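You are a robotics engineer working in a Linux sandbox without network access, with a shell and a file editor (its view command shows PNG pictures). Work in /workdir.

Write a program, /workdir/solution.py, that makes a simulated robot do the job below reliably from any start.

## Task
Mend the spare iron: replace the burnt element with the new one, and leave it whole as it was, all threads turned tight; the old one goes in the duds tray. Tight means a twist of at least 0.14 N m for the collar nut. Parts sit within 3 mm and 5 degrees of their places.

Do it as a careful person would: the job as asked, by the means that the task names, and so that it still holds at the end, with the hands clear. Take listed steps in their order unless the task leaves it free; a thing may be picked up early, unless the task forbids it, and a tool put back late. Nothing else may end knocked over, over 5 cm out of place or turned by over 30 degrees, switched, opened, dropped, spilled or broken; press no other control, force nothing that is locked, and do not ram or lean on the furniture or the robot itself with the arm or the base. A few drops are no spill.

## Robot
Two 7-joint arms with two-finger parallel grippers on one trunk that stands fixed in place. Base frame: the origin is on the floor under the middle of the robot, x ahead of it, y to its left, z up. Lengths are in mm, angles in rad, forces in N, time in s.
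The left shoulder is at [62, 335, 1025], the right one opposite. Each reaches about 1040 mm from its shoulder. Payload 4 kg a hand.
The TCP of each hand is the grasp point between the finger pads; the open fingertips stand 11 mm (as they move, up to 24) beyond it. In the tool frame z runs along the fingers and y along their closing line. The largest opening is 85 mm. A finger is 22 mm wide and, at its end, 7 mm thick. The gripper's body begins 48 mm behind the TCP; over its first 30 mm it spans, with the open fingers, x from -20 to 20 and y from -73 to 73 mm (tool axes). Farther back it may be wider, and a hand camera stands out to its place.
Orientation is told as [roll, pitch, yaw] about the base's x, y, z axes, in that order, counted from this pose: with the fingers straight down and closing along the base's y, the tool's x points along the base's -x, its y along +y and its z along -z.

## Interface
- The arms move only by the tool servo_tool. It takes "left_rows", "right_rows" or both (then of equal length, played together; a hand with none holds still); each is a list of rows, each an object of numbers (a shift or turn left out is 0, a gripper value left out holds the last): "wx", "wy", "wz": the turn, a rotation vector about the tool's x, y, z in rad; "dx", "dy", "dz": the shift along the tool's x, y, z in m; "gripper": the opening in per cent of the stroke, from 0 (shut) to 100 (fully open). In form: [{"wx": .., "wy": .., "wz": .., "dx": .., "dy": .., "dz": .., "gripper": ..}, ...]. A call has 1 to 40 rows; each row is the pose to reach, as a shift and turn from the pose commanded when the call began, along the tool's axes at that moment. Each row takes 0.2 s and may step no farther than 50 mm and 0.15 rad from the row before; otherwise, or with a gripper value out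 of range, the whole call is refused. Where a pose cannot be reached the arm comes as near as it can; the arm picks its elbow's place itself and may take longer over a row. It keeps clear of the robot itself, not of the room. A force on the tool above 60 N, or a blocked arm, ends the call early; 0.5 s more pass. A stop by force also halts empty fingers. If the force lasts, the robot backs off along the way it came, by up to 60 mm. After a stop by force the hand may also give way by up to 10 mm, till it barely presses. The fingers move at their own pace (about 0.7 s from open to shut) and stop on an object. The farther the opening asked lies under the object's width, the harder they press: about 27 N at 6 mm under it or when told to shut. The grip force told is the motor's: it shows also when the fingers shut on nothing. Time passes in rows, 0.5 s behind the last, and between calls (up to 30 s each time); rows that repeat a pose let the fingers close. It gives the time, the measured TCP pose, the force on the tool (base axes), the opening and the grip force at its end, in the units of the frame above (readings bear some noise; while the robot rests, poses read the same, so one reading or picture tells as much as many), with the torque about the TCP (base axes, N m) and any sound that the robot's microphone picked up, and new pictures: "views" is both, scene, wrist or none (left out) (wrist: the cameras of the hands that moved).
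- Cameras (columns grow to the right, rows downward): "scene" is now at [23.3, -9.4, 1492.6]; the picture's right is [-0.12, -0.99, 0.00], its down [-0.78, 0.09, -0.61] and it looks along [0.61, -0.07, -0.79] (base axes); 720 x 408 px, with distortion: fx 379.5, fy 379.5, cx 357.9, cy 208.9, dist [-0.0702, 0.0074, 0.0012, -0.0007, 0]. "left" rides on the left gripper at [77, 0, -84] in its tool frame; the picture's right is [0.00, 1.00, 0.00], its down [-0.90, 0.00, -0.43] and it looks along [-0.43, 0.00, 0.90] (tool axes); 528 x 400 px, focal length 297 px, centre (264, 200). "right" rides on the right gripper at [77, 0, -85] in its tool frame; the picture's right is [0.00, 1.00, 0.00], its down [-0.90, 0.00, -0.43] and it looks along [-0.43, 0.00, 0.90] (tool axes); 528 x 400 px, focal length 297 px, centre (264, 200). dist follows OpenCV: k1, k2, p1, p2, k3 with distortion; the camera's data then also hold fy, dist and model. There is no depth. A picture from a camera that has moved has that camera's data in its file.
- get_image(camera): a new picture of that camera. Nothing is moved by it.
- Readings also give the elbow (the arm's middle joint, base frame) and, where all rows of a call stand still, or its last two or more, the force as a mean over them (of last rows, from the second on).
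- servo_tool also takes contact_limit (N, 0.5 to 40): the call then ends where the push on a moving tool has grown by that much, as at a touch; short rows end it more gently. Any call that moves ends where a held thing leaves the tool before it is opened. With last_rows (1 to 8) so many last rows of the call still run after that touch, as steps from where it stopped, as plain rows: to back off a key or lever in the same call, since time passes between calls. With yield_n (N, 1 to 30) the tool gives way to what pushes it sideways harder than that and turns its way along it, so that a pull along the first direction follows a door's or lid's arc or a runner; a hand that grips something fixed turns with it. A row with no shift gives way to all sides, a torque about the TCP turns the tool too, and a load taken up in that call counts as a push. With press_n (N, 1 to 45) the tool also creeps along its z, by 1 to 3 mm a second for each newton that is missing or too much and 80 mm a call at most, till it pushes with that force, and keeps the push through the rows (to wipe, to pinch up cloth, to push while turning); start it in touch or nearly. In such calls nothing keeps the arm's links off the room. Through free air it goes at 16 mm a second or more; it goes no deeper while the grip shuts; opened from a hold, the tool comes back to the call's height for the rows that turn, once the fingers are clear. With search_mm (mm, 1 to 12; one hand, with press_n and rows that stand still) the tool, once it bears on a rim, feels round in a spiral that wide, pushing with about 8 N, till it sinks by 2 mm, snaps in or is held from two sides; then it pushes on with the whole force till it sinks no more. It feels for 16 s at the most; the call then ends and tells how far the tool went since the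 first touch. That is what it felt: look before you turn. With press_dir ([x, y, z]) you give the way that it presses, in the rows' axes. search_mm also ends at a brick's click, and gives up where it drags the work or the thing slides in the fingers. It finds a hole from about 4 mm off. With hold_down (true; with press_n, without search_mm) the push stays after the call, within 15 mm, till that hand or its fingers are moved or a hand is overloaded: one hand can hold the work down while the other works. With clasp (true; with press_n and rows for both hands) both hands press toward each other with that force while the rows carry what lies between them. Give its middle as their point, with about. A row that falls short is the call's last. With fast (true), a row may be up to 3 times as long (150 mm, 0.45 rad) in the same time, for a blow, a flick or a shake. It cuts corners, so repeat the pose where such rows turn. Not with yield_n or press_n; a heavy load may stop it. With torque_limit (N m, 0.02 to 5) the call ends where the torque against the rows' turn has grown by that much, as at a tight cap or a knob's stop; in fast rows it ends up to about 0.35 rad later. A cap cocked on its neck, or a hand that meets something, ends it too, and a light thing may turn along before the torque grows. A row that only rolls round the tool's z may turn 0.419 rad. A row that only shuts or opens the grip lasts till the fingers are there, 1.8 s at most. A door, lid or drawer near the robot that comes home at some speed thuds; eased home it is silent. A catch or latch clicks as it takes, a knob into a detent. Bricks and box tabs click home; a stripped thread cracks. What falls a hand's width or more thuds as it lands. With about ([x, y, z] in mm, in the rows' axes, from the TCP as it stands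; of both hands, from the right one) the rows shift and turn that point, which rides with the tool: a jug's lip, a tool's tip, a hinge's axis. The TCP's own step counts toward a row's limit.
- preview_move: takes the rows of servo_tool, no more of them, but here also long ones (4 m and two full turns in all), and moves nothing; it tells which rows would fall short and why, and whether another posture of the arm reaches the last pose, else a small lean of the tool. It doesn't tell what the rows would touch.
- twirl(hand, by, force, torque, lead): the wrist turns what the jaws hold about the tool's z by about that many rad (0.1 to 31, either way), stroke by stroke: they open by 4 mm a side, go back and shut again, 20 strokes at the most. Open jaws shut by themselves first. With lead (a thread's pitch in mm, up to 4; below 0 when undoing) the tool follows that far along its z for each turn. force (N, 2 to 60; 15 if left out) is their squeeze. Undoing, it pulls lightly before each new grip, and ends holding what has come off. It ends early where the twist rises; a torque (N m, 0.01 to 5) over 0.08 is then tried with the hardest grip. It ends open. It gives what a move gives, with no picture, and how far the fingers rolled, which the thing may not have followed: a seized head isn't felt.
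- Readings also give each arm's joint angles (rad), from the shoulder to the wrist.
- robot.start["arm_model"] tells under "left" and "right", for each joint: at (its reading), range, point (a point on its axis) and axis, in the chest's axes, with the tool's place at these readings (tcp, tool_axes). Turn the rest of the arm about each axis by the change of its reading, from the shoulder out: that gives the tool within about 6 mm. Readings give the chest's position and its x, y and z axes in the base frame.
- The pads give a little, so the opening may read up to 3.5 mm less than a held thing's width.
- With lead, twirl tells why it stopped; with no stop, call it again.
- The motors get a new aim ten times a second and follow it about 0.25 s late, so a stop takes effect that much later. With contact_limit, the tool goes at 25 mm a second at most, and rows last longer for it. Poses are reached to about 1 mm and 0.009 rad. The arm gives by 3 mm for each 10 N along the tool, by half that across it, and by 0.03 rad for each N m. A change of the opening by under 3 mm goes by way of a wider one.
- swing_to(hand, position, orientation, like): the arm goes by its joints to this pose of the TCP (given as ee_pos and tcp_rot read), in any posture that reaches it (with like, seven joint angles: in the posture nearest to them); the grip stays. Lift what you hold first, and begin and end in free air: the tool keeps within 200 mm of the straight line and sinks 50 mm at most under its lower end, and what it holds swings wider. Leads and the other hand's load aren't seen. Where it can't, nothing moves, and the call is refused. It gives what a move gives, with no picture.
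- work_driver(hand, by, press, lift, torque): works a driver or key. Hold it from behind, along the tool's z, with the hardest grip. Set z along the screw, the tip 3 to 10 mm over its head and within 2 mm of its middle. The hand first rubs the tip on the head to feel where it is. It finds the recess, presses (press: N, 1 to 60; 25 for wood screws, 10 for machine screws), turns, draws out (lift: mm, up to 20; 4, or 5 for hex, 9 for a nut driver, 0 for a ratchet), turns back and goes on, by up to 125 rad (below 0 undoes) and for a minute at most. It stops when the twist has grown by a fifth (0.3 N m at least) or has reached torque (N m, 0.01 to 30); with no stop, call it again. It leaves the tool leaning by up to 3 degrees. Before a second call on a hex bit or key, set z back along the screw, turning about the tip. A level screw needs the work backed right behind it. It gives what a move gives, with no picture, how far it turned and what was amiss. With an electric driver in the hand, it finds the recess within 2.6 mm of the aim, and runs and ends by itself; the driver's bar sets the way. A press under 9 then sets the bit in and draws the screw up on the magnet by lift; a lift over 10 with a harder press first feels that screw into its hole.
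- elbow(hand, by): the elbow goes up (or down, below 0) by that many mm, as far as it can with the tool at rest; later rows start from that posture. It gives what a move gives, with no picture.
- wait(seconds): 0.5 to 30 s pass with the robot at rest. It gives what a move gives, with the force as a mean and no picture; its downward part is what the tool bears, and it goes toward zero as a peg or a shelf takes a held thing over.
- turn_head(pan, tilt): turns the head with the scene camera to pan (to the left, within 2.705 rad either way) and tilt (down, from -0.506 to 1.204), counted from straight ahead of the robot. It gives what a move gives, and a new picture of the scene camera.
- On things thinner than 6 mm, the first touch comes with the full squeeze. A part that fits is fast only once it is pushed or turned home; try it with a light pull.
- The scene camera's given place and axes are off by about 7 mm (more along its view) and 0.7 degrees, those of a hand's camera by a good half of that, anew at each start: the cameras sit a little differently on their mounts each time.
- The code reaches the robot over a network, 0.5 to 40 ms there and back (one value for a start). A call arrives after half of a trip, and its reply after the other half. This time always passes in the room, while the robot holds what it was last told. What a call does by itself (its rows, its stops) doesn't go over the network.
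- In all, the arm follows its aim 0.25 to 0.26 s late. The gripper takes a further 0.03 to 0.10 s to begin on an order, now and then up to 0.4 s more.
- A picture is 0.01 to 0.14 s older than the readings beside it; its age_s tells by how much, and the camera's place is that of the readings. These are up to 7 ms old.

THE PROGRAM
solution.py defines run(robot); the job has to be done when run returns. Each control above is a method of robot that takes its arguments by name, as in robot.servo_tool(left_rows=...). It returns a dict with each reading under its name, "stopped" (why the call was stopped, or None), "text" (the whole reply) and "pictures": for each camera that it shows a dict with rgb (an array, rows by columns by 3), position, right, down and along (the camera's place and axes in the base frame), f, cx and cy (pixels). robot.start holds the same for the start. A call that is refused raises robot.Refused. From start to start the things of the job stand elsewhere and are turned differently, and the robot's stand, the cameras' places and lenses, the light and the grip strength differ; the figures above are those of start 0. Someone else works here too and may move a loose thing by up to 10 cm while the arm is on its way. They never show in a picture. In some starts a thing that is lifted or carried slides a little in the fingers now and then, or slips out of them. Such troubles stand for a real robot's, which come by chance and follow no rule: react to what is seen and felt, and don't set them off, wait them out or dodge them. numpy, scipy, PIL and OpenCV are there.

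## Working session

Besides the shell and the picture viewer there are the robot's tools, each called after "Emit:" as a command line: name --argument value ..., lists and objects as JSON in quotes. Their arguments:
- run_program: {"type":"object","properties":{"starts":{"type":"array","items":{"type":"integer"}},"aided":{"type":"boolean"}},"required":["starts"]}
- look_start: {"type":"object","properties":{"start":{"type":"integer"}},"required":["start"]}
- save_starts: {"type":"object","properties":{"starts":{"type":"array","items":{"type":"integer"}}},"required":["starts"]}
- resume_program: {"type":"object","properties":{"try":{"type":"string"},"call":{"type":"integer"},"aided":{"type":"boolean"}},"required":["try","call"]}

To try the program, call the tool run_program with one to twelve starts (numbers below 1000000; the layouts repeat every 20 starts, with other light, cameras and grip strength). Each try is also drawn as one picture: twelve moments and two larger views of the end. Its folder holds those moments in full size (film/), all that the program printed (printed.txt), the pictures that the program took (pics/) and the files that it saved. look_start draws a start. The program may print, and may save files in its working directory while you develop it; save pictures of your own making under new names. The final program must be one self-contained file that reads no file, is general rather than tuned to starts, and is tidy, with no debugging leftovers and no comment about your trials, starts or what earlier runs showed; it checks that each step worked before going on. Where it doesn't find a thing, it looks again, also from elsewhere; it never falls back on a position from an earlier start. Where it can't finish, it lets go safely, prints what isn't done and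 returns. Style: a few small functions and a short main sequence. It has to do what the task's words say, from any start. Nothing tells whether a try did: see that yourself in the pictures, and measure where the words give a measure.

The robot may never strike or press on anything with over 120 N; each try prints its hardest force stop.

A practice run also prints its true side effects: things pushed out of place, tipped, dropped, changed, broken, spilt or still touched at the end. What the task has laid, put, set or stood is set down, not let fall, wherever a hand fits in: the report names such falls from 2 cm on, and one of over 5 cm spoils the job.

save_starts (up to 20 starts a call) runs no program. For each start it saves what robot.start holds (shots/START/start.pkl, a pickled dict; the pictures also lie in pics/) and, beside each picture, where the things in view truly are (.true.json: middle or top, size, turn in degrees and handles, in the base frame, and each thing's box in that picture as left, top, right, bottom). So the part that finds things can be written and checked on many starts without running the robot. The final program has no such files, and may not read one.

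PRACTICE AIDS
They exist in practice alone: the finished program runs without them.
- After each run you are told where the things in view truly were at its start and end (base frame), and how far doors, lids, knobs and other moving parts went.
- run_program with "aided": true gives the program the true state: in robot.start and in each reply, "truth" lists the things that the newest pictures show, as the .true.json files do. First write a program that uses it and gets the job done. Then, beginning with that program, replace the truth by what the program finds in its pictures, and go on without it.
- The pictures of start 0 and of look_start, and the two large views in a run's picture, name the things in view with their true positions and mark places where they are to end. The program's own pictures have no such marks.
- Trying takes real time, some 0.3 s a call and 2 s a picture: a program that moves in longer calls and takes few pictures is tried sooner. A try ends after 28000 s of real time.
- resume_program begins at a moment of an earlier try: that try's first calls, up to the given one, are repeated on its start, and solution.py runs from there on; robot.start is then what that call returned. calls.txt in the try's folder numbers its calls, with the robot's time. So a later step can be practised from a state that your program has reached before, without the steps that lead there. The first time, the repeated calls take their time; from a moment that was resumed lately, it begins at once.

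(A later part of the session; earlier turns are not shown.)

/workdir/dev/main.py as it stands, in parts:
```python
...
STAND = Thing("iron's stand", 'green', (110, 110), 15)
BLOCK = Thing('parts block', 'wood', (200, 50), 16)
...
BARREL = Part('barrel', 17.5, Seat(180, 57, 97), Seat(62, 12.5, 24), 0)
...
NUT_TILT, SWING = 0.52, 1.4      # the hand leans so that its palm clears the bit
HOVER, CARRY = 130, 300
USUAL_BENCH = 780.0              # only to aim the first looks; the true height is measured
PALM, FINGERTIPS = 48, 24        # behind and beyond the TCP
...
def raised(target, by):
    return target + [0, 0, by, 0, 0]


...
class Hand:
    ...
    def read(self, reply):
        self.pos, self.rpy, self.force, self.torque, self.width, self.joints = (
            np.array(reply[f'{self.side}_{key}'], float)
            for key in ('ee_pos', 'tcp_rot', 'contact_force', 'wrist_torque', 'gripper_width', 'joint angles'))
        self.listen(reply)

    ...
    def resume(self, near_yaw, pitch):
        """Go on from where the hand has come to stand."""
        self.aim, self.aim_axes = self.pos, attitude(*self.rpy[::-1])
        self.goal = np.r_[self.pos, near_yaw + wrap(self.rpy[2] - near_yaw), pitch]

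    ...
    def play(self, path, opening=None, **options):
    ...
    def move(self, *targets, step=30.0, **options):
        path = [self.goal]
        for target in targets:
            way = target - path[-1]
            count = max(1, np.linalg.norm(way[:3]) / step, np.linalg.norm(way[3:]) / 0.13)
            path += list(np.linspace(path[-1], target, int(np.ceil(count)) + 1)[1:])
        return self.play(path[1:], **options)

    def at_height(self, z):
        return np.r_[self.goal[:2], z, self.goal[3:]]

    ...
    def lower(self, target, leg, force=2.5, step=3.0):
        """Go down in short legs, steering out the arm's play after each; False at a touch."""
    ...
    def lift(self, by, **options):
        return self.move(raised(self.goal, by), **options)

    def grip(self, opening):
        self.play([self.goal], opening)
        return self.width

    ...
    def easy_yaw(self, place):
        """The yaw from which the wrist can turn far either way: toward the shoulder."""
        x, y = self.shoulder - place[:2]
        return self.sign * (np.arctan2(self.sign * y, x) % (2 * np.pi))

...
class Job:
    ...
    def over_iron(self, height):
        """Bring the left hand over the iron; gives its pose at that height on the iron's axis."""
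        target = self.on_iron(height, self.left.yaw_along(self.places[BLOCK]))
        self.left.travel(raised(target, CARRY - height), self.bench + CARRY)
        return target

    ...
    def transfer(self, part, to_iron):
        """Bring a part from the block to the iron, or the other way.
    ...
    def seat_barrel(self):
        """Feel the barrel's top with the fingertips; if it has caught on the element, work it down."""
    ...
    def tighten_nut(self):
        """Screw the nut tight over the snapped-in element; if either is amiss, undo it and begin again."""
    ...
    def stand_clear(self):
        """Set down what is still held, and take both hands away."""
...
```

View /workdir/runs/034_start112/film.png

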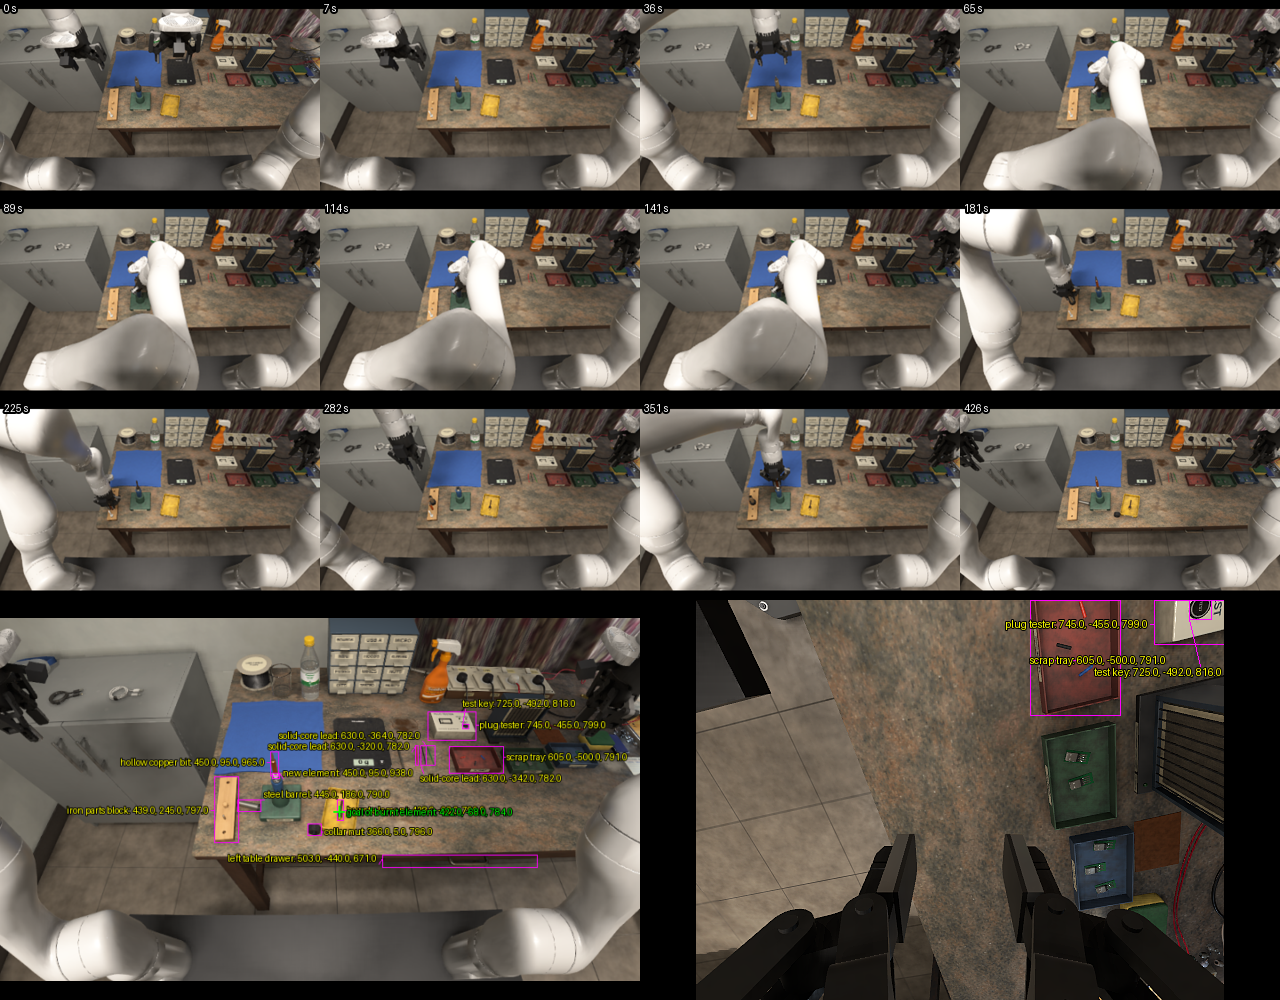

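```bash
cd /workdir && cp solution.py dev/final_v5.py && cat > dev/x6.py <<'E'

def _run(robot):
    job = Job(robot); hand = job.left
    job.bench = 779.9; job.places = {STAND: np.array([450, 95, 0.0]), BLOCK: np.array([439, 245, 0.07])}
    hand.resume(hand.easy_yaw(job.places[STAND]), 0.0)
    def show(tag, r):
        T = {t['name']: t for t in r['truth']}
        print(tag, r['clock'], r['left_ee_pos'], 'w', r['left_gripper_width'], r['left_gripper_force'], 'F', r['left_contact_force'], r['stopped'],
              *[(n[-6:], T[n]['centre'], T[n]['tilt']) for n in ('steel barrel', 'collar nut', 'iron parts block') if n in T])
    show('start', robot.start)
    f = robot.servo_tool
    def g(**kw):
        r = f(**kw); show('', r); return r
    robot.servo_tool = g
    hand.lift(15, step=3, contact_limit=20); hand.lift(24, step=6)
    target = job.over_iron(180); seat = BARREL.on_iron
    if hand.lower(raised(target, seat.depth + 8), 50, step=4): hand.lower(raised(target, seat.depth + 2), 2)
    hand.lower(hand.at_height(target[2] - 8), 12)
E
cat dev/main.py dev/dbg.py dev/x6.py > solution.py
```

```text
(no output)
```

Emit:
resume_program --try "034_start112" --call 219 --aided true

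```text
start 112: the program ran to its end; ended at 378 s after 8 calls; force stops 0; side effects: si barrel is still touched; picture: runs/035_start112/film.png
truly, at the start (base frame, mm): hollow copper bit middle [450.0, 95.0, 964.0], turned -90.0 degrees; steel barrel middle [450.0, 95.0, 945.0], turned -90.0 degrees; new element middle [359.0, 239.0, 819.0], turned -86.0 degrees; collar nut middle [450.0, 95.0, 913.0], turned -90.0 degrees; duds top [422.0, -68.0, 784.0], turned -101.0 degrees; iron parts block middle [439.0, 245.0, 797.0], turned -86.0 degrees; spare iron stand middle [450.0, 95.0, 847.0], turned -90.0 degrees; duds tray middle [422.0, -68.0, 792.0], turned -101.0 degrees; parts scale tare button middle [586.0, -200.0, 799.0], slid to -0.0 (shut 0.0, open 2.0)
truly, at the end (base frame, mm): hollow copper bit middle [456.0, 84.0, 964.0], turned -90.0 degrees; steel barrel middle [447.0, 95.0, 1004.0], turned -101.0 degrees; new element middle [453.0, 90.0, 939.0], turned -85.0 degrees; collar nut middle [447.0, 97.0, 985.0], turned -41.0 degrees; burnt element middle [428.0, -68.0, 790.0], turned 70.0 degrees; duds top [422.0, -68.0, 784.0], turned -101.0 degrees; spare iron stand middle [450.0, 95.0, 847.0], turned -90.0 degrees; iron parts block middle [439.0, 243.0, 797.0], turned -85.0 degrees; duds tray middle [422.0, -68.0, 792.0], turned -101.0 degrees; scrap tray middle [605.0, -500.0, 791.0], turned -90.0 degrees; bench rag middle [723.0, 134.0, 783.0], its own corners [[557.0, 303.0, 784.0], [555.0, -20.0, 783.0], [878.0, -29.0, 784.0], [881.0, 295.0, 783.0]], 100% lying open; test key middle [725.0, -492.0, 816.0], slid to -0.0 (shut 0.0, open 2.0); parts scale tare button middle [586.0, -200.0, 799.0], slid to -0.0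 (shut 0.0, open 2.0); solid-core lead middle [630.0, -364.0, 782.0], turned 4.0 degrees; parts scale middle [672.0, -145.0, 789.0], turned -90.0 degrees; solid-core lead middle [630.0, -342.0, 782.0], turned -1.0 degrees
truly, parts that move: parts scale tare button slides from 0 (shut) to 2 (open) mm: -0 at the start, -0 to -0 on the way, -0 at the end; test key slides from 0 (shut) to 2 (open) mm: -0 at the start, -0 to -0 on the way, -0 at the end; left table drawer slides from 0 (shut) to 320 (open) mm: 0 at the start, 0 to 0 on the way, 0 at the end
start 367.3 [439.7, 243.3, 841.3] w 17.4 34.4 F [-0.3, 0.3, 0.3] None ('barrel', [440.0, 243.0, 827.0], 0) ('ar nut', [440.0, 244.0, 805.0], 0) (' block', [440.0, 244.0, 797.0], 0)
 368.9 [440.5, 243.7, 856.5] w 17.0 34.2 F [-1.2, -0.3, -0.8] None ('barrel', [439.0, 244.0, 831.0], 2) ('ar nut', [440.0, 244.0, 805.0], 0) (' block', [440.0, 244.0, 797.0], 0)
 370.2 [440.5, 243.7, 880.4] w 17.0 34.7 F [0.3, 0.4, -1.9] None ('barrel', [438.0, 243.0, 830.0], 1) ('ar nut', [439.0, 243.0, 805.0], 0) (' block', [439.0, 243.0, 797.0], 0)
 373.3 [450.4, 94.7, 1079.2] w 17.0 34.9 F [-0.4, 1.3, -0.6] None ('barrel', [448.0, 95.0, 1029.0], 1) ('ar nut', [448.0, 95.0, 998.0], 9) (' block', [439.0, 243.0, 797.0], 0)
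 374.6 [449.9, 94.7, 1064.6] w 17.0 35.0 F [0.3, 2.1, 1.3] None ('barrel', [447.0, 95.0, 1014.0], 1) ('ar nut', [447.0, 96.0, 984.0], 9) (' block', [439.0, 243.0, 797.0], 0)
 375.4 [450.5, 94.9, 1062.5] w 17.0 34.7 F [-1.1, 2.7, 0.5] None ('barrel', [448.0, 95.0, 1012.0], 1) ('ar nut', [448.0, 96.0, 984.0], 8) (' block', [439.0, 243.0, 797.0], 0)
 376.1 [450.5, 95.2, 1060.9] w 17.0 34.2 F [-0.8, 0.7, 0.4] None ('barrel', [448.0, 95.0, 1010.0], 1) ('ar nut', [448.0, 96.0, 984.0], 7) (' block', [439.0, 243.0, 797.0], 0)
 376.9 [448.9, 94.6, 1058.6] w 17.0 35.2 F [-1.0, 2.3, 0.6] None ('barrel', [446.0, 95.0, 1008.0], 1) ('ar nut', [446.0, 95.0, 984.0], 7) (' block', [439.0, 243.0, 797.0], 0)
 378.1 [450.4, 95.4, 1054.3] w 17.0 35.4 F [-0.8, 1.9, 1.0] stopped in row 4 (left hand): the force on the tool changed by as much as was asked; the commanded pose now lies on the row's line, as far along as the tool got ('barrel', [447.0, 95.0, 1004.0], 1) ('ar nut', [447.0, 97.0, 985.0], 4) (' block', [439.0, 243.0, 797.0], 0)
```

```bash
cd /workdir && python - <<'E'
s=open('dev/main.py').read()
a="HOVER, CARRY = 130, 300\n"
assert s.count(a)==1
s=s.replace(a,"HOVER, CARRY = 130, 320          # a part that has slid to the fingertips still clears the bit\n")
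open('dev/main.py','w').write(s)
E
cat > dev/x6.py <<'E'

def _run(robot):
    job = Job(robot); hand = job.left
    job.bench = 779.9; job.places = {STAND: np.array([450, 95, 0.0]), BLOCK: np.array([439, 245, 0.07])}
    hand.resume(hand.easy_yaw(job.places[STAND]), 0.0); hand.last_sound = 'snap'; hand.mount = np.zeros(6)
    _pick = job.pick; first = [1]
    def pick(part, from_iron):
        if not first: return _pick(part, from_iron)
        first.pop(); hand.holding = BARREL
        hand.lift(15, step=3, contact_limit=20); return hand.lift(24, step=6)
    job.pick = pick
    job.transfer(BARREL, True); job.seat_barrel(); job.tighten_nut(); job.stand_clear(); print('done')
E
cat dev/main.py dev/dbg.py dev/x6.py > solution.py
```

```text
(no output)
```

Emit:
resume_program --try "034_start112" --call 219 --aided true

```text
start 112: the program ran to its end; ended at 505 s after 66 calls; force stops 0; side effects: none; picture: runs/036_start112/film.png
truly, at the start (base frame, mm): hollow copper bit middle [450.0, 95.0, 964.0], turned -90.0 degrees; steel barrel middle [450.0, 95.0, 945.0], turned -90.0 degrees; new element middle [359.0, 239.0, 819.0], turned -86.0 degrees; collar nut middle [450.0, 95.0, 913.0], turned -90.0 degrees; duds top [422.0, -68.0, 784.0], turned -101.0 degrees; iron parts block middle [439.0, 245.0, 797.0], turned -86.0 degrees; spare iron stand middle [450.0, 95.0, 847.0], turned -90.0 degrees; duds tray middle [422.0, -68.0, 792.0], turned -101.0 degrees; parts scale tare button middle [586.0, -200.0, 799.0], slid to -0.0 (shut 0.0, open 2.0)
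truly, at the end (base frame, mm): hollow copper bit middle [450.0, 95.0, 964.0], turned -93.0 degrees; steel barrel middle [450.0, 95.0, 945.0], turned -91.0 degrees; collar nut middle [450.0, 95.0, 913.0], turned -51.0 degrees; burnt element middle [428.0, -68.0, 790.0], turned 70.0 degrees; duds top [422.0, -68.0, 784.0], turned -101.0 degrees; scrap tray middle [605.0, -500.0, 791.0], turned -90.0 degrees; test key middle [725.0, -492.0, 816.0], slid to -0.0 (shut 0.0, open 2.0); solid-core lead middle [630.0, -364.0, 782.0], turned 4.0 degrees; solid-core lead middle [630.0, -342.0, 782.0], turned -1.0 degrees; plug tester middle [745.0, -455.0, 799.0], turned -90.0 degrees; solid-core lead middle [630.0, -320.0, 782.0], turned -6.0 degrees; iron parts block middle [440.0, 244.0, 797.0], turned -85.0 degrees; left table drawer middle [503.0, -440.0, 671.0], slid to 0.0 (shut 0.0, open 320.0)
truly, parts that move: parts scale tare button slides from 0 (shut) to 2 (open) mm: -0 at the start, -0 to -0 on the way, -0 at the end; test key slides from 0 (shut) to 2 (open) mm: -0 at the start, -0 to -0 on the way, -0 at the end; left table drawer slides from 0 (shut) to 320 (open) mm: 0 at the start, 0 to 0 on the way, 0 at the end
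done
```

```bash
cd /workdir && cp dev/final_v5.py solution.py; cut -c1-210 runs/036_start112/log.txt | grep -v twist | head -40
```

```text
[1]    held steel barrel [-0.47 -0.31 14.4   0.  ]
[16] t=389.9 l [450.1  95.2 959.4] w 17.4 34.4 r3 touch
[17] t=391.8 l [450.2  95.2 959.4] w 17.4 34.7 r7 touch
[19] insert -> True snap
[24] t=402.2 l [ 449.8   94.7 1000.2] w 12.3 0.1 r5 touch
[25] seat_barrel -> None
[54] t=488.0 l [446.4 100.1 925.1] w 30.7 19.9 r15 the torque grew by the amount asked
[59] cinch -> True
[62] run_nut_down -> True
[66] JOINTS left [-1.23  0.34 -1.59  1.26 -0.17  0.32 -1.96] [1.12 1.06 0.34 2.14 0.8  1.81 1.2 ]
[66] JOINTS right [-0.07  0.38  0.72  1.29 -0.25  1.56  2.1 ] [-0.07  0.38  0.73  1.29 -0.25  1.57  2.1 ]
```

```bash
cd /workdir && cat > dev/x7.py <<'E'

def _run(robot):
    job = Job(robot); hand = job.left
    hand.resume(3.2, 0.0); home = hand.goal.copy()
    last = {}
    f = robot.servo_tool
    def g(**kw):
        r = f(**kw); last.update({t['name']: t for t in r['truth']}); last['r'] = r; return r
    robot.servo_tool = g
    def state():
        return '%s z%.0f/%.0f/%.0f F%.1f' % (np.round(np.array(last['steel barrel']['centre'][:2]) - hand.pos[:2]), last['steel barrel']['centre'][2], last['collar nut']['centre'][2], last['iron parts block']['centre'][2], hand.force[2])
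    for k in range(14):
        out = []
        for _ in range(3):
            hand.lift(3, step=3); out.append(state())
        print(k, last['r']['clock'], ' | '.join(out))
        hand.lower(raised(home, -3), 12); hand.grip(35); hand.move(home); hand.grip(0)
E
cat dev/main.py dev/dbg.py dev/x7.py > solution.py
```

```text
(no output)
```

Emit:
resume_program --try "034_start112" --call 219 --aided true

```text
start 112: the program ran to its end; ended at 461 s after 98 calls; force stops 0; side effects: si barrel is still touched; picture: runs/037_start112/film.png
truly, at the start (base frame, mm): hollow copper bit middle [450.0, 95.0, 964.0], turned -90.0 degrees; steel barrel middle [450.0, 95.0, 945.0], turned -90.0 degrees; new element middle [359.0, 239.0, 819.0], turned -86.0 degrees; collar nut middle [450.0, 95.0, 913.0], turned -90.0 degrees; duds top [422.0, -68.0, 784.0], turned -101.0 degrees; iron parts block middle [439.0, 245.0, 797.0], turned -86.0 degrees; spare iron stand middle [450.0, 95.0, 847.0], turned -90.0 degrees; duds tray middle [422.0, -68.0, 792.0], turned -101.0 degrees; parts scale tare button middle [586.0, -200.0, 799.0], slid to -0.0 (shut 0.0, open 2.0)
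truly, at the end (base frame, mm): hollow copper bit middle [450.0, 95.0, 964.0], turned -93.0 degrees; steel barrel middle [440.0, 244.0, 827.0], turned -97.0 degrees; new element middle [450.0, 95.0, 937.0], turned -85.0 degrees; collar nut middle [440.0, 244.0, 805.0], turned -57.0 degrees; burnt element middle [428.0, -68.0, 790.0], turned 70.0 degrees; duds top [422.0, -68.0, 784.0], turned -101.0 degrees; iron parts block middle [439.0, 244.0, 797.0], turned -85.0 degrees; spare iron stand middle [450.0, 95.0, 847.0], turned -90.0 degrees; bench rag middle [723.0, 134.0, 783.0], its own corners [[557.0, 303.0, 784.0], [555.0, -20.0, 783.0], [878.0, -29.0, 784.0], [881.0, 295.0, 783.0]], 100% lying open; duds tray middle [422.0, -68.0, 792.0], turned -101.0 degrees; scrap tray middle [605.0, -500.0, 791.0], turned -90.0 degrees; test key middle [725.0, -492.0, 816.0], slid to -0.0 (shut 0.0, open 2.0); solid-core lead middle [630.0, -364.0, 782.0], turned 4.0 degrees; solid-core lead middle [630.0, -342.0, 782.0], turned -1.0 degrees; plug tester middle [745.0, -455.0, 799.0], turned -90.0 degrees; solid-core lead middle [630.0, -320.0, 782.0], turned -6.0 degrees
truly, parts that move: parts scale tare button slides from 0 (shut) to 2 (open) mm: -0 at the start, -0 to -0 on the way, -0 at the end; test key slides from 0 (shut) to 2 (open) mm: -0 at the start, -0 to -0 on the way, -0 at the end
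0 369.5 [0. 0.] z830/805/797 F-0.8 | [ 0. -0.] z833/805/797 F-0.1 | [ 0. -0.] z836/805/797 F-0.3
1 376.5 [2. 1.] z830/805/797 F0.2 | [ 2. -1.] z833/805/797 F-1.3 | [2. 0.] z836/805/797 F-0.1
2 382.7 [ 0. -0.] z830/805/797 F1.1 | [0. 0.] z833/805/797 F-0.9 | [ 0. -0.] z837/805/797 F-0.5
3 388.9 [ 2. -0.] z830/805/797 F1.1 | [ 2. -0.] z833/805/797 F0.2 | [ 1. -0.] z837/805/797 F0.1
4 395.7 [ 1. -0.] z830/805/797 F-0.3 | [ 1. -0.] z833/805/797 F-1.1 | [1. 1.] z836/805/797 F-0.5
5 402.1 [ 0. -0.] z830/805/797 F-0.3 | [ 0. -0.] z833/805/797 F-0.3 | [ 0. -0.] z837/805/797 F-0.1
6 408.9 [-1.  0.] z830/805/797 F-0.4 | [-0.  0.] z833/805/797 F-0.5 | [-0.  0.] z836/805/797 F0.2
7 415.8 [0. 0.] z829/805/797 F-0.4 | [0. 0.] z833/805/797 F-0.1 | [0. 0.] z836/805/797 F-0.3
8 422.0 [0. 0.] z830/805/797 F-1.6 | [0. 0.] z832/805/797 F-0.7 | [0. 0.] z836/805/797 F0.4
9 428.8 [-1.  0.] z830/805/797 F-1.2 | [-0.  0.] z834/805/797 F-0.1 | [-0. -0.] z837/805/797 F-0.3
10 435.7 [-1. -0.] z830/805/797 F-0.2 | [-1. -0.] z833/805/797 F0.5 | [-1. -0.] z836/805/797 F-1.4
11 442.5 [-1. -0.] z829/805/797 F-0.7 | [-1. -0.] z832/805/797 F-1.1 | [-2. -0.] z835/805/797 F-0.3
12 449.2 [-0. -0.] z830/805/797 F0.0 | [-0. -0.] z833/805/797 F-1.1 | [-0. -0.] z836/805/797 F-0.5
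13 456.1 [0. 0.] z830/805/797 F-0.1 | [-0.  0.] z833/805/797 F0.2 | [0. 0.] z836/805/797 F-0.8
```

```bash
cd /workdir && cp dev/final_v5.py solution.py; head -3 runs/035_start112/calls.txt; sed -n '219,223p' runs/035_start112/calls.txt runs/036_start112/calls.txt
```

```text
1 0.0 s get_image
2 1.1 s get_image
3 1.8 s get_image
219 367.3 s servo_tool
220 368.9 s servo_tool
221 370.2 s servo_tool
222 373.3 s servo_tool
223 374.6 s servo_tool
```

```bash
cd /workdir && python - <<'E'
s=open('dev/x7.py').read()
a=s.index("    for k in range(14):")
s=s[:a]+'''    for k in range(30):
        hand.lift(15, step=3, contact_limit=20); a = state(); rel = hand.pos[2] - last['steel barrel']['centre'][2]
        hand.lift(6, step=6); b = state(); rel2 = hand.pos[2] - last['steel barrel']['centre'][2]
        if max(rel, rel2) > 17.5: print(k, last['r']['clock'], 'SLID %.0f %.0f' % (rel, rel2), a, '|', b, 'w', hand.width)
        for _ in range(3):
            hand.lower(raised(home, -3), 8)
            if last['steel barrel']['centre'][2] < 829: break
            hand.play([hand.goal] * 3, press_n=5, search_mm=3)
        hand.grip(35); home[:2] = last['steel barrel']['centre'][:2]; hand.move(home); hand.grip(0)
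    print('end', state())
'''
open('dev/x7.py','w').write(s)
E
cat dev/main.py dev/dbg.py dev/x7.py > solution.py
```

```text
(no output)
```

Emit:
resume_program --try "034_start112" --call 219 --aided true

```text
start 112: the program ran to its end; ended at 624 s after 236 calls; force stops 0; side effects: si barrel is still touched; picture: runs/038_start112/film.png
truly, at the start (base frame, mm): hollow copper bit middle [450.0, 95.0, 964.0], turned -90.0 degrees; steel barrel middle [450.0, 95.0, 945.0], turned -90.0 degrees; new element middle [359.0, 239.0, 819.0], turned -86.0 degrees; collar nut middle [450.0, 95.0, 913.0], turned -90.0 degrees; duds top [422.0, -68.0, 784.0], turned -101.0 degrees; iron parts block middle [439.0, 245.0, 797.0], turned -86.0 degrees; spare iron stand middle [450.0, 95.0, 847.0], turned -90.0 degrees; duds tray middle [422.0, -68.0, 792.0], turned -101.0 degrees; parts scale tare button middle [586.0, -200.0, 799.0], slid to -0.0 (shut 0.0, open 2.0)
truly, at the end (base frame, mm): hollow copper bit middle [450.0, 95.0, 964.0], turned -93.0 degrees; steel barrel middle [438.0, 246.0, 827.0], turned -100.0 degrees; new element middle [450.0, 95.0, 937.0], turned -85.0 degrees; collar nut middle [438.0, 245.0, 805.0], turned -56.0 degrees; burnt element middle [428.0, -68.0, 790.0], turned 70.0 degrees; duds top [422.0, -68.0, 784.0], turned -101.0 degrees; iron parts block middle [438.0, 245.0, 797.0], turned -85.0 degrees; spare iron stand middle [450.0, 95.0, 847.0], turned -90.0 degrees; bench rag middle [723.0, 134.0, 783.0], its own corners [[557.0, 303.0, 784.0], [555.0, -20.0, 783.0], [878.0, -29.0, 784.0], [881.0, 295.0, 783.0]], 100% lying open; duds tray middle [422.0, -68.0, 792.0], turned -101.0 degrees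; scrap tray middle [605.0, -500.0, 791.0], turned -90.0 degrees; test key middle [725.0, -492.0, 816.0], slid to -0.0 (shut 0.0, open 2.0); solid-core lead middle [630.0, -364.0, 782.0], turned 4.0 degrees; solid-core lead middle [630.0, -342.0, 782.0], turned -1.0 degrees; plug tester middle [745.0, -455.0, 799.0], turned -90.0 degrees; solid-core lead middle [630.0, -320.0, 782.0], turned -6.0 degrees
truly, parts that move: parts scale tare button slides from 0 (shut) to 2 (open) mm: -0 at the start, -0 to -0 on the way, -0 at the end; test key slides from 0 (shut) to 2 (open) mm: -0 at the start, -0 to -0 on the way, -0 at the end
5 412.7 SLID 25 26 [-0.  0.] z831/805/797 F-0.4 | [-1.  0.] z837/805/797 F-1.2 w 17.1
22 559.1 SLID 22 23 [0. 0.] z835/805/797 F-0.4 | [1. 0.] z840/808/797 F-1.0 w 17.0
26 593.5 SLID 15 35 [-0. -0.] z841/809/797 F-0.6 | [-0. -0.] z827/805/797 F0.1 w 17.5
end [1. 0.] z827/805/797 F-0.6
```

```bash
cd /workdir && cp dev/final_v5.py solution.py
```

```text
(no output)
```

```bash
cd /workdir && python - <<'E'
s=open('dev/x7.py').read()
a=s.index("    for k in range(30):")
s=s[:a]+'''    hand.lift(15, step=3); hand.lift(40, step=6); rel = hand.pos[2] - last['steel barrel']['centre'][2]; print('first', rel)
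    for k in range(120):
        hand.lift(15 if k % 2 == 0 else -15, step=3, contact_limit=20)
        now = hand.pos[2] - last['steel barrel']['centre'][2]
        if abs(now - rel) > 2.5: print(k, last['r']['clock'], 'SLID %.0f -> %.0f' % (rel, now), state(), 'w', hand.width); rel = now
        if hand.width < 10: break
    print('end', last['r']['clock'], state())
'''
open('dev/x8.py','w').write(s)
E
cat dev/main.py dev/dbg.py dev/x8.py > solution.py; for n in 101 102; do grep -n get_image runs/033_start$n/calls.txt | tail -1; done
```

```text
216:216 362.7 s get_image
213:213 351.4 s get_image
```

Emit:
resume_program --try "034_start112" --call 219 --aided true

```text
start 112: the program ran to its end; ended at 555 s after 122 calls; force stops 0; side effects: si barrel is still touched; picture: runs/039_start112/film.png
truly, at the start (base frame, mm): hollow copper bit middle [450.0, 95.0, 964.0], turned -90.0 degrees; steel barrel middle [450.0, 95.0, 945.0], turned -90.0 degrees; new element middle [359.0, 239.0, 819.0], turned -86.0 degrees; collar nut middle [450.0, 95.0, 913.0], turned -90.0 degrees; duds top [422.0, -68.0, 784.0], turned -101.0 degrees; iron parts block middle [439.0, 245.0, 797.0], turned -86.0 degrees; spare iron stand middle [450.0, 95.0, 847.0], turned -90.0 degrees; duds tray middle [422.0, -68.0, 792.0], turned -101.0 degrees; parts scale tare button middle [586.0, -200.0, 799.0], slid to -0.0 (shut 0.0, open 2.0)
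truly, at the end (base frame, mm): hollow copper bit middle [450.0, 95.0, 964.0], turned -93.0 degrees; steel barrel middle [440.0, 244.0, 881.0], turned -91.0 degrees; new element middle [450.0, 95.0, 937.0], turned -85.0 degrees; collar nut middle [440.0, 243.0, 849.0], turned -56.0 degrees; burnt element middle [428.0, -68.0, 790.0], turned 70.0 degrees; duds top [422.0, -68.0, 784.0], turned -101.0 degrees; iron parts block middle [440.0, 244.0, 797.0], turned -85.0 degrees; spare iron stand middle [450.0, 95.0, 847.0], turned -90.0 degrees; bench rag middle [723.0, 134.0, 783.0], its own corners [[557.0, 303.0, 784.0], [555.0, -20.0, 783.0], [878.0, -29.0, 784.0], [881.0, 295.0, 783.0]], 100% lying open; duds tray middle [422.0, -68.0, 792.0], turned -101.0 degrees; scrap tray middle [605.0, -500.0, 791.0], turned -90.0 degrees; test key middle [725.0, -492.0, 816.0], slid to -0.0 (shut 0.0, open 2.0); solid-core lead middle [630.0, -364.0, 782.0], turned 4.0 degrees; solid-core lead middle [630.0, -342.0, 782.0], turned -1.0 degrees; plug tester middle [745.0, -455.0, 799.0], turned -90.0 degrees; solid-core lead middle [630.0, -320.0, 782.0], turned -6.0 degrees
truly, parts that move: parts scale tare button slides from 0 (shut) to 2 (open) mm: -0 at the start, -0 to -0 on the way, -0 at the end; test key slides from 0 (shut) to 2 (open) mm: -0 at the start, -0 to -0 on the way, -0 at the end
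first 14.799999999999955
end 554.9 [-0.  0.] z881/849/797 F-0.4
```

```bash
cd /workdir && cat dev/main.py dev/dbg.py dev/x7.py > solution.py; n=$(grep get_image runs/033_start102/calls.txt | tail -1 | cut -d' ' -f1); sed -n "$n,$((n+10))p" runs/033_start102/calls.txt | tr '\n' ';'
```

```text
213 351.4 s get_image;214 352.3 s servo_tool;215 355.2 s servo_tool;216 355.9 s servo_tool;217 356.6 s servo_tool;218 357.4 s servo_tool;219 358.5 s servo_tool;220 360.0 s servo_tool;221 361.3 s servo_tool;222 364.6 s servo_tool;223 365.9 s servo_tool;
```

Emit:
resume_program --try "033_start102" --call 219 --aided true

```text
start 102: the program ran to its end; ended at 615 s after 238 calls; force stops 0; side effects: si barrel is still touched; picture: runs/040_start102/film.png
truly, at the start (base frame, mm): hollow copper bit middle [500.0, -5.0, 964.0], turned -90.0 degrees; steel barrel middle [500.0, -5.0, 945.0], turned -90.0 degrees; new element middle [414.0, 156.0, 819.0], turned -94.0 degrees; collar nut middle [500.0, -5.0, 913.0], turned -90.0 degrees; duds top [493.0, -152.0, 784.0], turned -64.0 degrees; iron parts block middle [494.0, 150.0, 797.0], turned -94.0 degrees; spare iron stand middle [500.0, -5.0, 847.0], turned -90.0 degrees; duds tray middle [493.0, -152.0, 792.0], turned -64.0 degrees
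truly, at the end (base frame, mm): hollow copper bit middle [500.0, -5.0, 964.0], turned -85.0 degrees; steel barrel middle [488.0, 153.0, 827.0], turned -80.0 degrees; new element middle [500.0, -5.0, 937.0], turned -94.0 degrees; collar nut middle [488.0, 153.0, 805.0], turned -53.0 degrees; burnt element middle [499.0, -150.0, 790.0], turned 90.0 degrees; duds top [493.0, -152.0, 784.0], turned -64.0 degrees; iron parts block middle [488.0, 153.0, 797.0], turned -95.0 degrees; spare iron stand middle [500.0, -5.0, 847.0], turned -90.0 degrees; duds tray middle [493.0, -152.0, 792.0], turned -64.0 degrees; bench rag middle [773.0, 34.0, 783.0], its own corners [[607.0, 203.0, 784.0], [605.0, -120.0, 783.0], [928.0, -129.0, 784.0], [931.0, 195.0, 783.0]], 100% lying open; scrap tray middle [655.0, -600.0, 791.0], turned -90.0 degrees; solid-core lead middle [680.0, -464.0, 782.0], turned 4.0 degrees; solid-core lead middle [680.0, -442.0, 782.0], turned -1.0 degrees; test key middle [775.0, -592.0, 816.0], slid to -0.0 (shut 0.0, open 2.0); flux brush middle [684.0, -364.0, 784.0], turned 3.0 degrees; parts scale tare button middle [636.0, -300.0, 799.0], slid to -0.0 (shut 0.0, open 2.0)
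truly, parts that move: test key slides from 0 (shut) to 2 (open) mm: -0 at the start, -0 to -0 on the way, -0 at the end; parts scale tare button slides from 0 (shut) to 2 (open) mm: -0 at the start, -0 to -0 on the way, -0 at the end; left table drawer slides from 0 (shut) to 320 (open) mm: 0 at the start, 0 to 0 on the way, 0 at the end
25 576.3 SLID 30 30 [-1.  0.] z827/805/797 F0.1 | [-1. -0.] z833/805/797 F0.5 w 17.3
end [0. 0.] z827/805/797 F-0.4
```

```bash
cd /workdir && cp dev/final_v5.py solution.py
```

```text
(no output)
```

```bash
cd /workdir && python - <<'E'
s=open('dev/x7.py').read()
a=s.index("    for k in range(30):")
s=s[:a]+'''    def full():
        b, n, k = (last[x] for x in ('steel barrel', 'collar nut', 'iron parts block'))
        return 'h%.1f b%s t%s n%s t%s k%s t%s F%s w%.1f' % (hand.pos[2] - home[2], np.round(np.array(b['centre']) - [*k['centre'][:2], 827]), b['tilt'], np.round(np.array(n['centre']) - [*k['centre'][:2], 805]), n['tilt'], k['centre'][2], k['tilt'], hand.force, hand.width)
    events = 0
    for k in range(45):
        hand.lift(6, step=3); trace = [full()]; rel = hand.pos[2] - last['steel barrel']['centre'][2]; slid = 0
        for _ in range(8):
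            hand.lift(2, step=3); trace.append(full())
            slid = hand.pos[2] - last['steel barrel']['centre'][2] - rel
            if slid > 2.5: break
        if slid > 2.5 and events < 4 or k == 0: events += k > 0; print(k, 'slid', round(slid)); print('\\n'.join(trace[-3:] if k else trace[2:7]))
        for _ in range(3):
            hand.lower(raised(home, -3), 30)
            if last['steel barrel']['centre'][2] < 829: break
            hand.play([hand.goal] * 3, press_n=5, search_mm=3)
        hand.grip(35); home[:2] = np.array(last['steel barrel']['centre'][:2]) + np.random.uniform(-1, 1, 2); hand.move(home); hand.grip(0)
    print('end', state())
'''
open('dev/x9.py','w').write(s)
E
cat dev/main.py dev/dbg.py dev/x9.py > solution.py
```

```text
(no output)
```

Emit:
resume_program --try "034_start112" --call 219 --aided true

```text
start 112: the program ran to its end; ended at 935 s after 587 calls; force stops 0; side effects: si barrel is still touched; picture: runs/041_start112/film.png
truly, at the start (base frame, mm): hollow copper bit middle [450.0, 95.0, 964.0], turned -90.0 degrees; steel barrel middle [450.0, 95.0, 945.0], turned -90.0 degrees; new element middle [359.0, 239.0, 819.0], turned -86.0 degrees; collar nut middle [450.0, 95.0, 913.0], turned -90.0 degrees; duds top [422.0, -68.0, 784.0], turned -101.0 degrees; iron parts block middle [439.0, 245.0, 797.0], turned -86.0 degrees; spare iron stand middle [450.0, 95.0, 847.0], turned -90.0 degrees; duds tray middle [422.0, -68.0, 792.0], turned -101.0 degrees; parts scale tare button middle [586.0, -200.0, 799.0], slid to -0.0 (shut 0.0, open 2.0)
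truly, at the end (base frame, mm): hollow copper bit middle [450.0, 95.0, 964.0], turned -93.0 degrees; steel barrel middle [434.0, 243.0, 827.0], turned -100.0 degrees; new element middle [450.0, 95.0, 937.0], turned -85.0 degrees; collar nut middle [434.0, 244.0, 805.0], turned -70.0 degrees; burnt element middle [428.0, -68.0, 790.0], turned 70.0 degrees; duds top [422.0, -68.0, 784.0], turned -101.0 degrees; iron parts block middle [433.0, 243.0, 797.0], turned -86.0 degrees; spare iron stand middle [450.0, 95.0, 847.0], turned -90.0 degrees; bench rag middle [723.0, 134.0, 783.0], its own corners [[557.0, 303.0, 784.0], [555.0, -20.0, 783.0], [878.0, -29.0, 784.0], [881.0, 295.0, 783.0]], 100% lying open; duds tray middle [422.0, -68.0, 792.0], turned -101.0 degrees; scrap tray middle [605.0, -500.0, 791.0], turned -90.0 degrees; test key middle [725.0, -492.0, 816.0], slid to -0.0 (shut 0.0, open 2.0); solid-core lead middle [630.0, -364.0, 782.0], turned 4.0 degrees; solid-core lead middle [630.0, -342.0, 782.0], turned -1.0 degrees; plug tester middle [745.0, -455.0, 799.0], turned -90.0 degrees; solid-core lead middle [630.0, -320.0, 782.0], turned -6.0 degrees
truly, parts that move: parts scale tare button slides from 0 (shut) to 2 (open) mm: -0 at the start, -0 to -0 on the way, -0 at the end; test key slides from 0 (shut) to 2 (open) mm: -0 at the start, -0 to -0 on the way, -0 at the end
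0 slid 0
h10.5 b[ 0.  0. 10.] t0 n[0. 0. 0.] t0 k797.0 t0 F[-0.5 -0.5 -0.3] w17.4
h12.2 b[ 0.  0. 12.] t0 n[0. 0. 1.] t0 k797.0 t0 F[-0.2  0.4 -0.9] w17.4
h14.3 b[ 1.  0. 14.] t0 n[0. 0. 4.] t0 k797.0 t0 F[ 0.   0.2 -0.5] w17.4
h16.0 b[ 1.  0. 16.] t0 n[0. 0. 6.] t0 k797.0 t0 F[ 0.1 -0.1 -1.4] w17.4
h18.2 b[ 0. -1. 18.] t0 n[-1. -1.  8.] t0 k797.0 t0 F[ 0.4 -0.3 -0.4] w17.4
end [-0. -0.] z827/805/797 F0.6
```

```bash
cd /workdir && cp dev/final_v5.py solution.py
```

```text
(no output)
```

```bash
cd /workdir; ls dev runs | head -120; diff dev/final_v5.py solution.py && echo same; diff dev/final_v5.py dev/main.py
```

```text
dev:
blk_cache.pkl
cal.pkl
dbg.py
drift.py
e1.py
e10.py
e2.py
e3.py
e4.py
e5.py
e6.py
e7.py
e8.py
e9.py
ends.py
final_v5.py
hand.py
lib.py
main.py
main_v2.py
main_v3.py
main_v5.py
mont.py
p1.py
showp.py
sum.sh
t_cal.py
t_coarse.py
t_col.py
t_fit.py
t_main.py
t_prof.py
t_score.py
t_shade.py
t_v2.py
t_v3.py
t_v4.py
t_wood.py
vis.py
vis2.py
x1.py
x2.py
x3.py
x4.py
x5.py
x6.py
x7.py
x8.py
x9.py

runs:
002_start2
003_start2
004_start2
005_start2
006_start2
007_start2
008_start2
009_start2
010_start2
011_start0
012_start1
012_start10
012_start11
012_start12
012_start15
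012_start17
012_start18
012_start3
012_start5
012_start8
013_start1
014_start0
014_start4
016_start41
016_start42
016_start43
016_start45
016_start46
016_start47
016_start48
016_start49
016_start50
016_start51
018_start50
019_start43
019_start46
019_start52
019_start53
019_start54
019_start55
019_start56
019_start57
019_start58
019_start59
020_start58
021_start46
022_start46
023_start46
024_start46
025_start58
026_start46
027_start61
027_start62
027_start63
027_start64
027_start65
027_start66
027_start67
027_start68
027_start69
027_start70
028_start87
029_start71
029_start72
029_start73
029_start74
029_start75
029_start76
same
34c34
< HOVER, CARRY = 130, 300
---
> HOVER, CARRY = 130, 320          # a part that has slid to the fingertips still clears the bit
```

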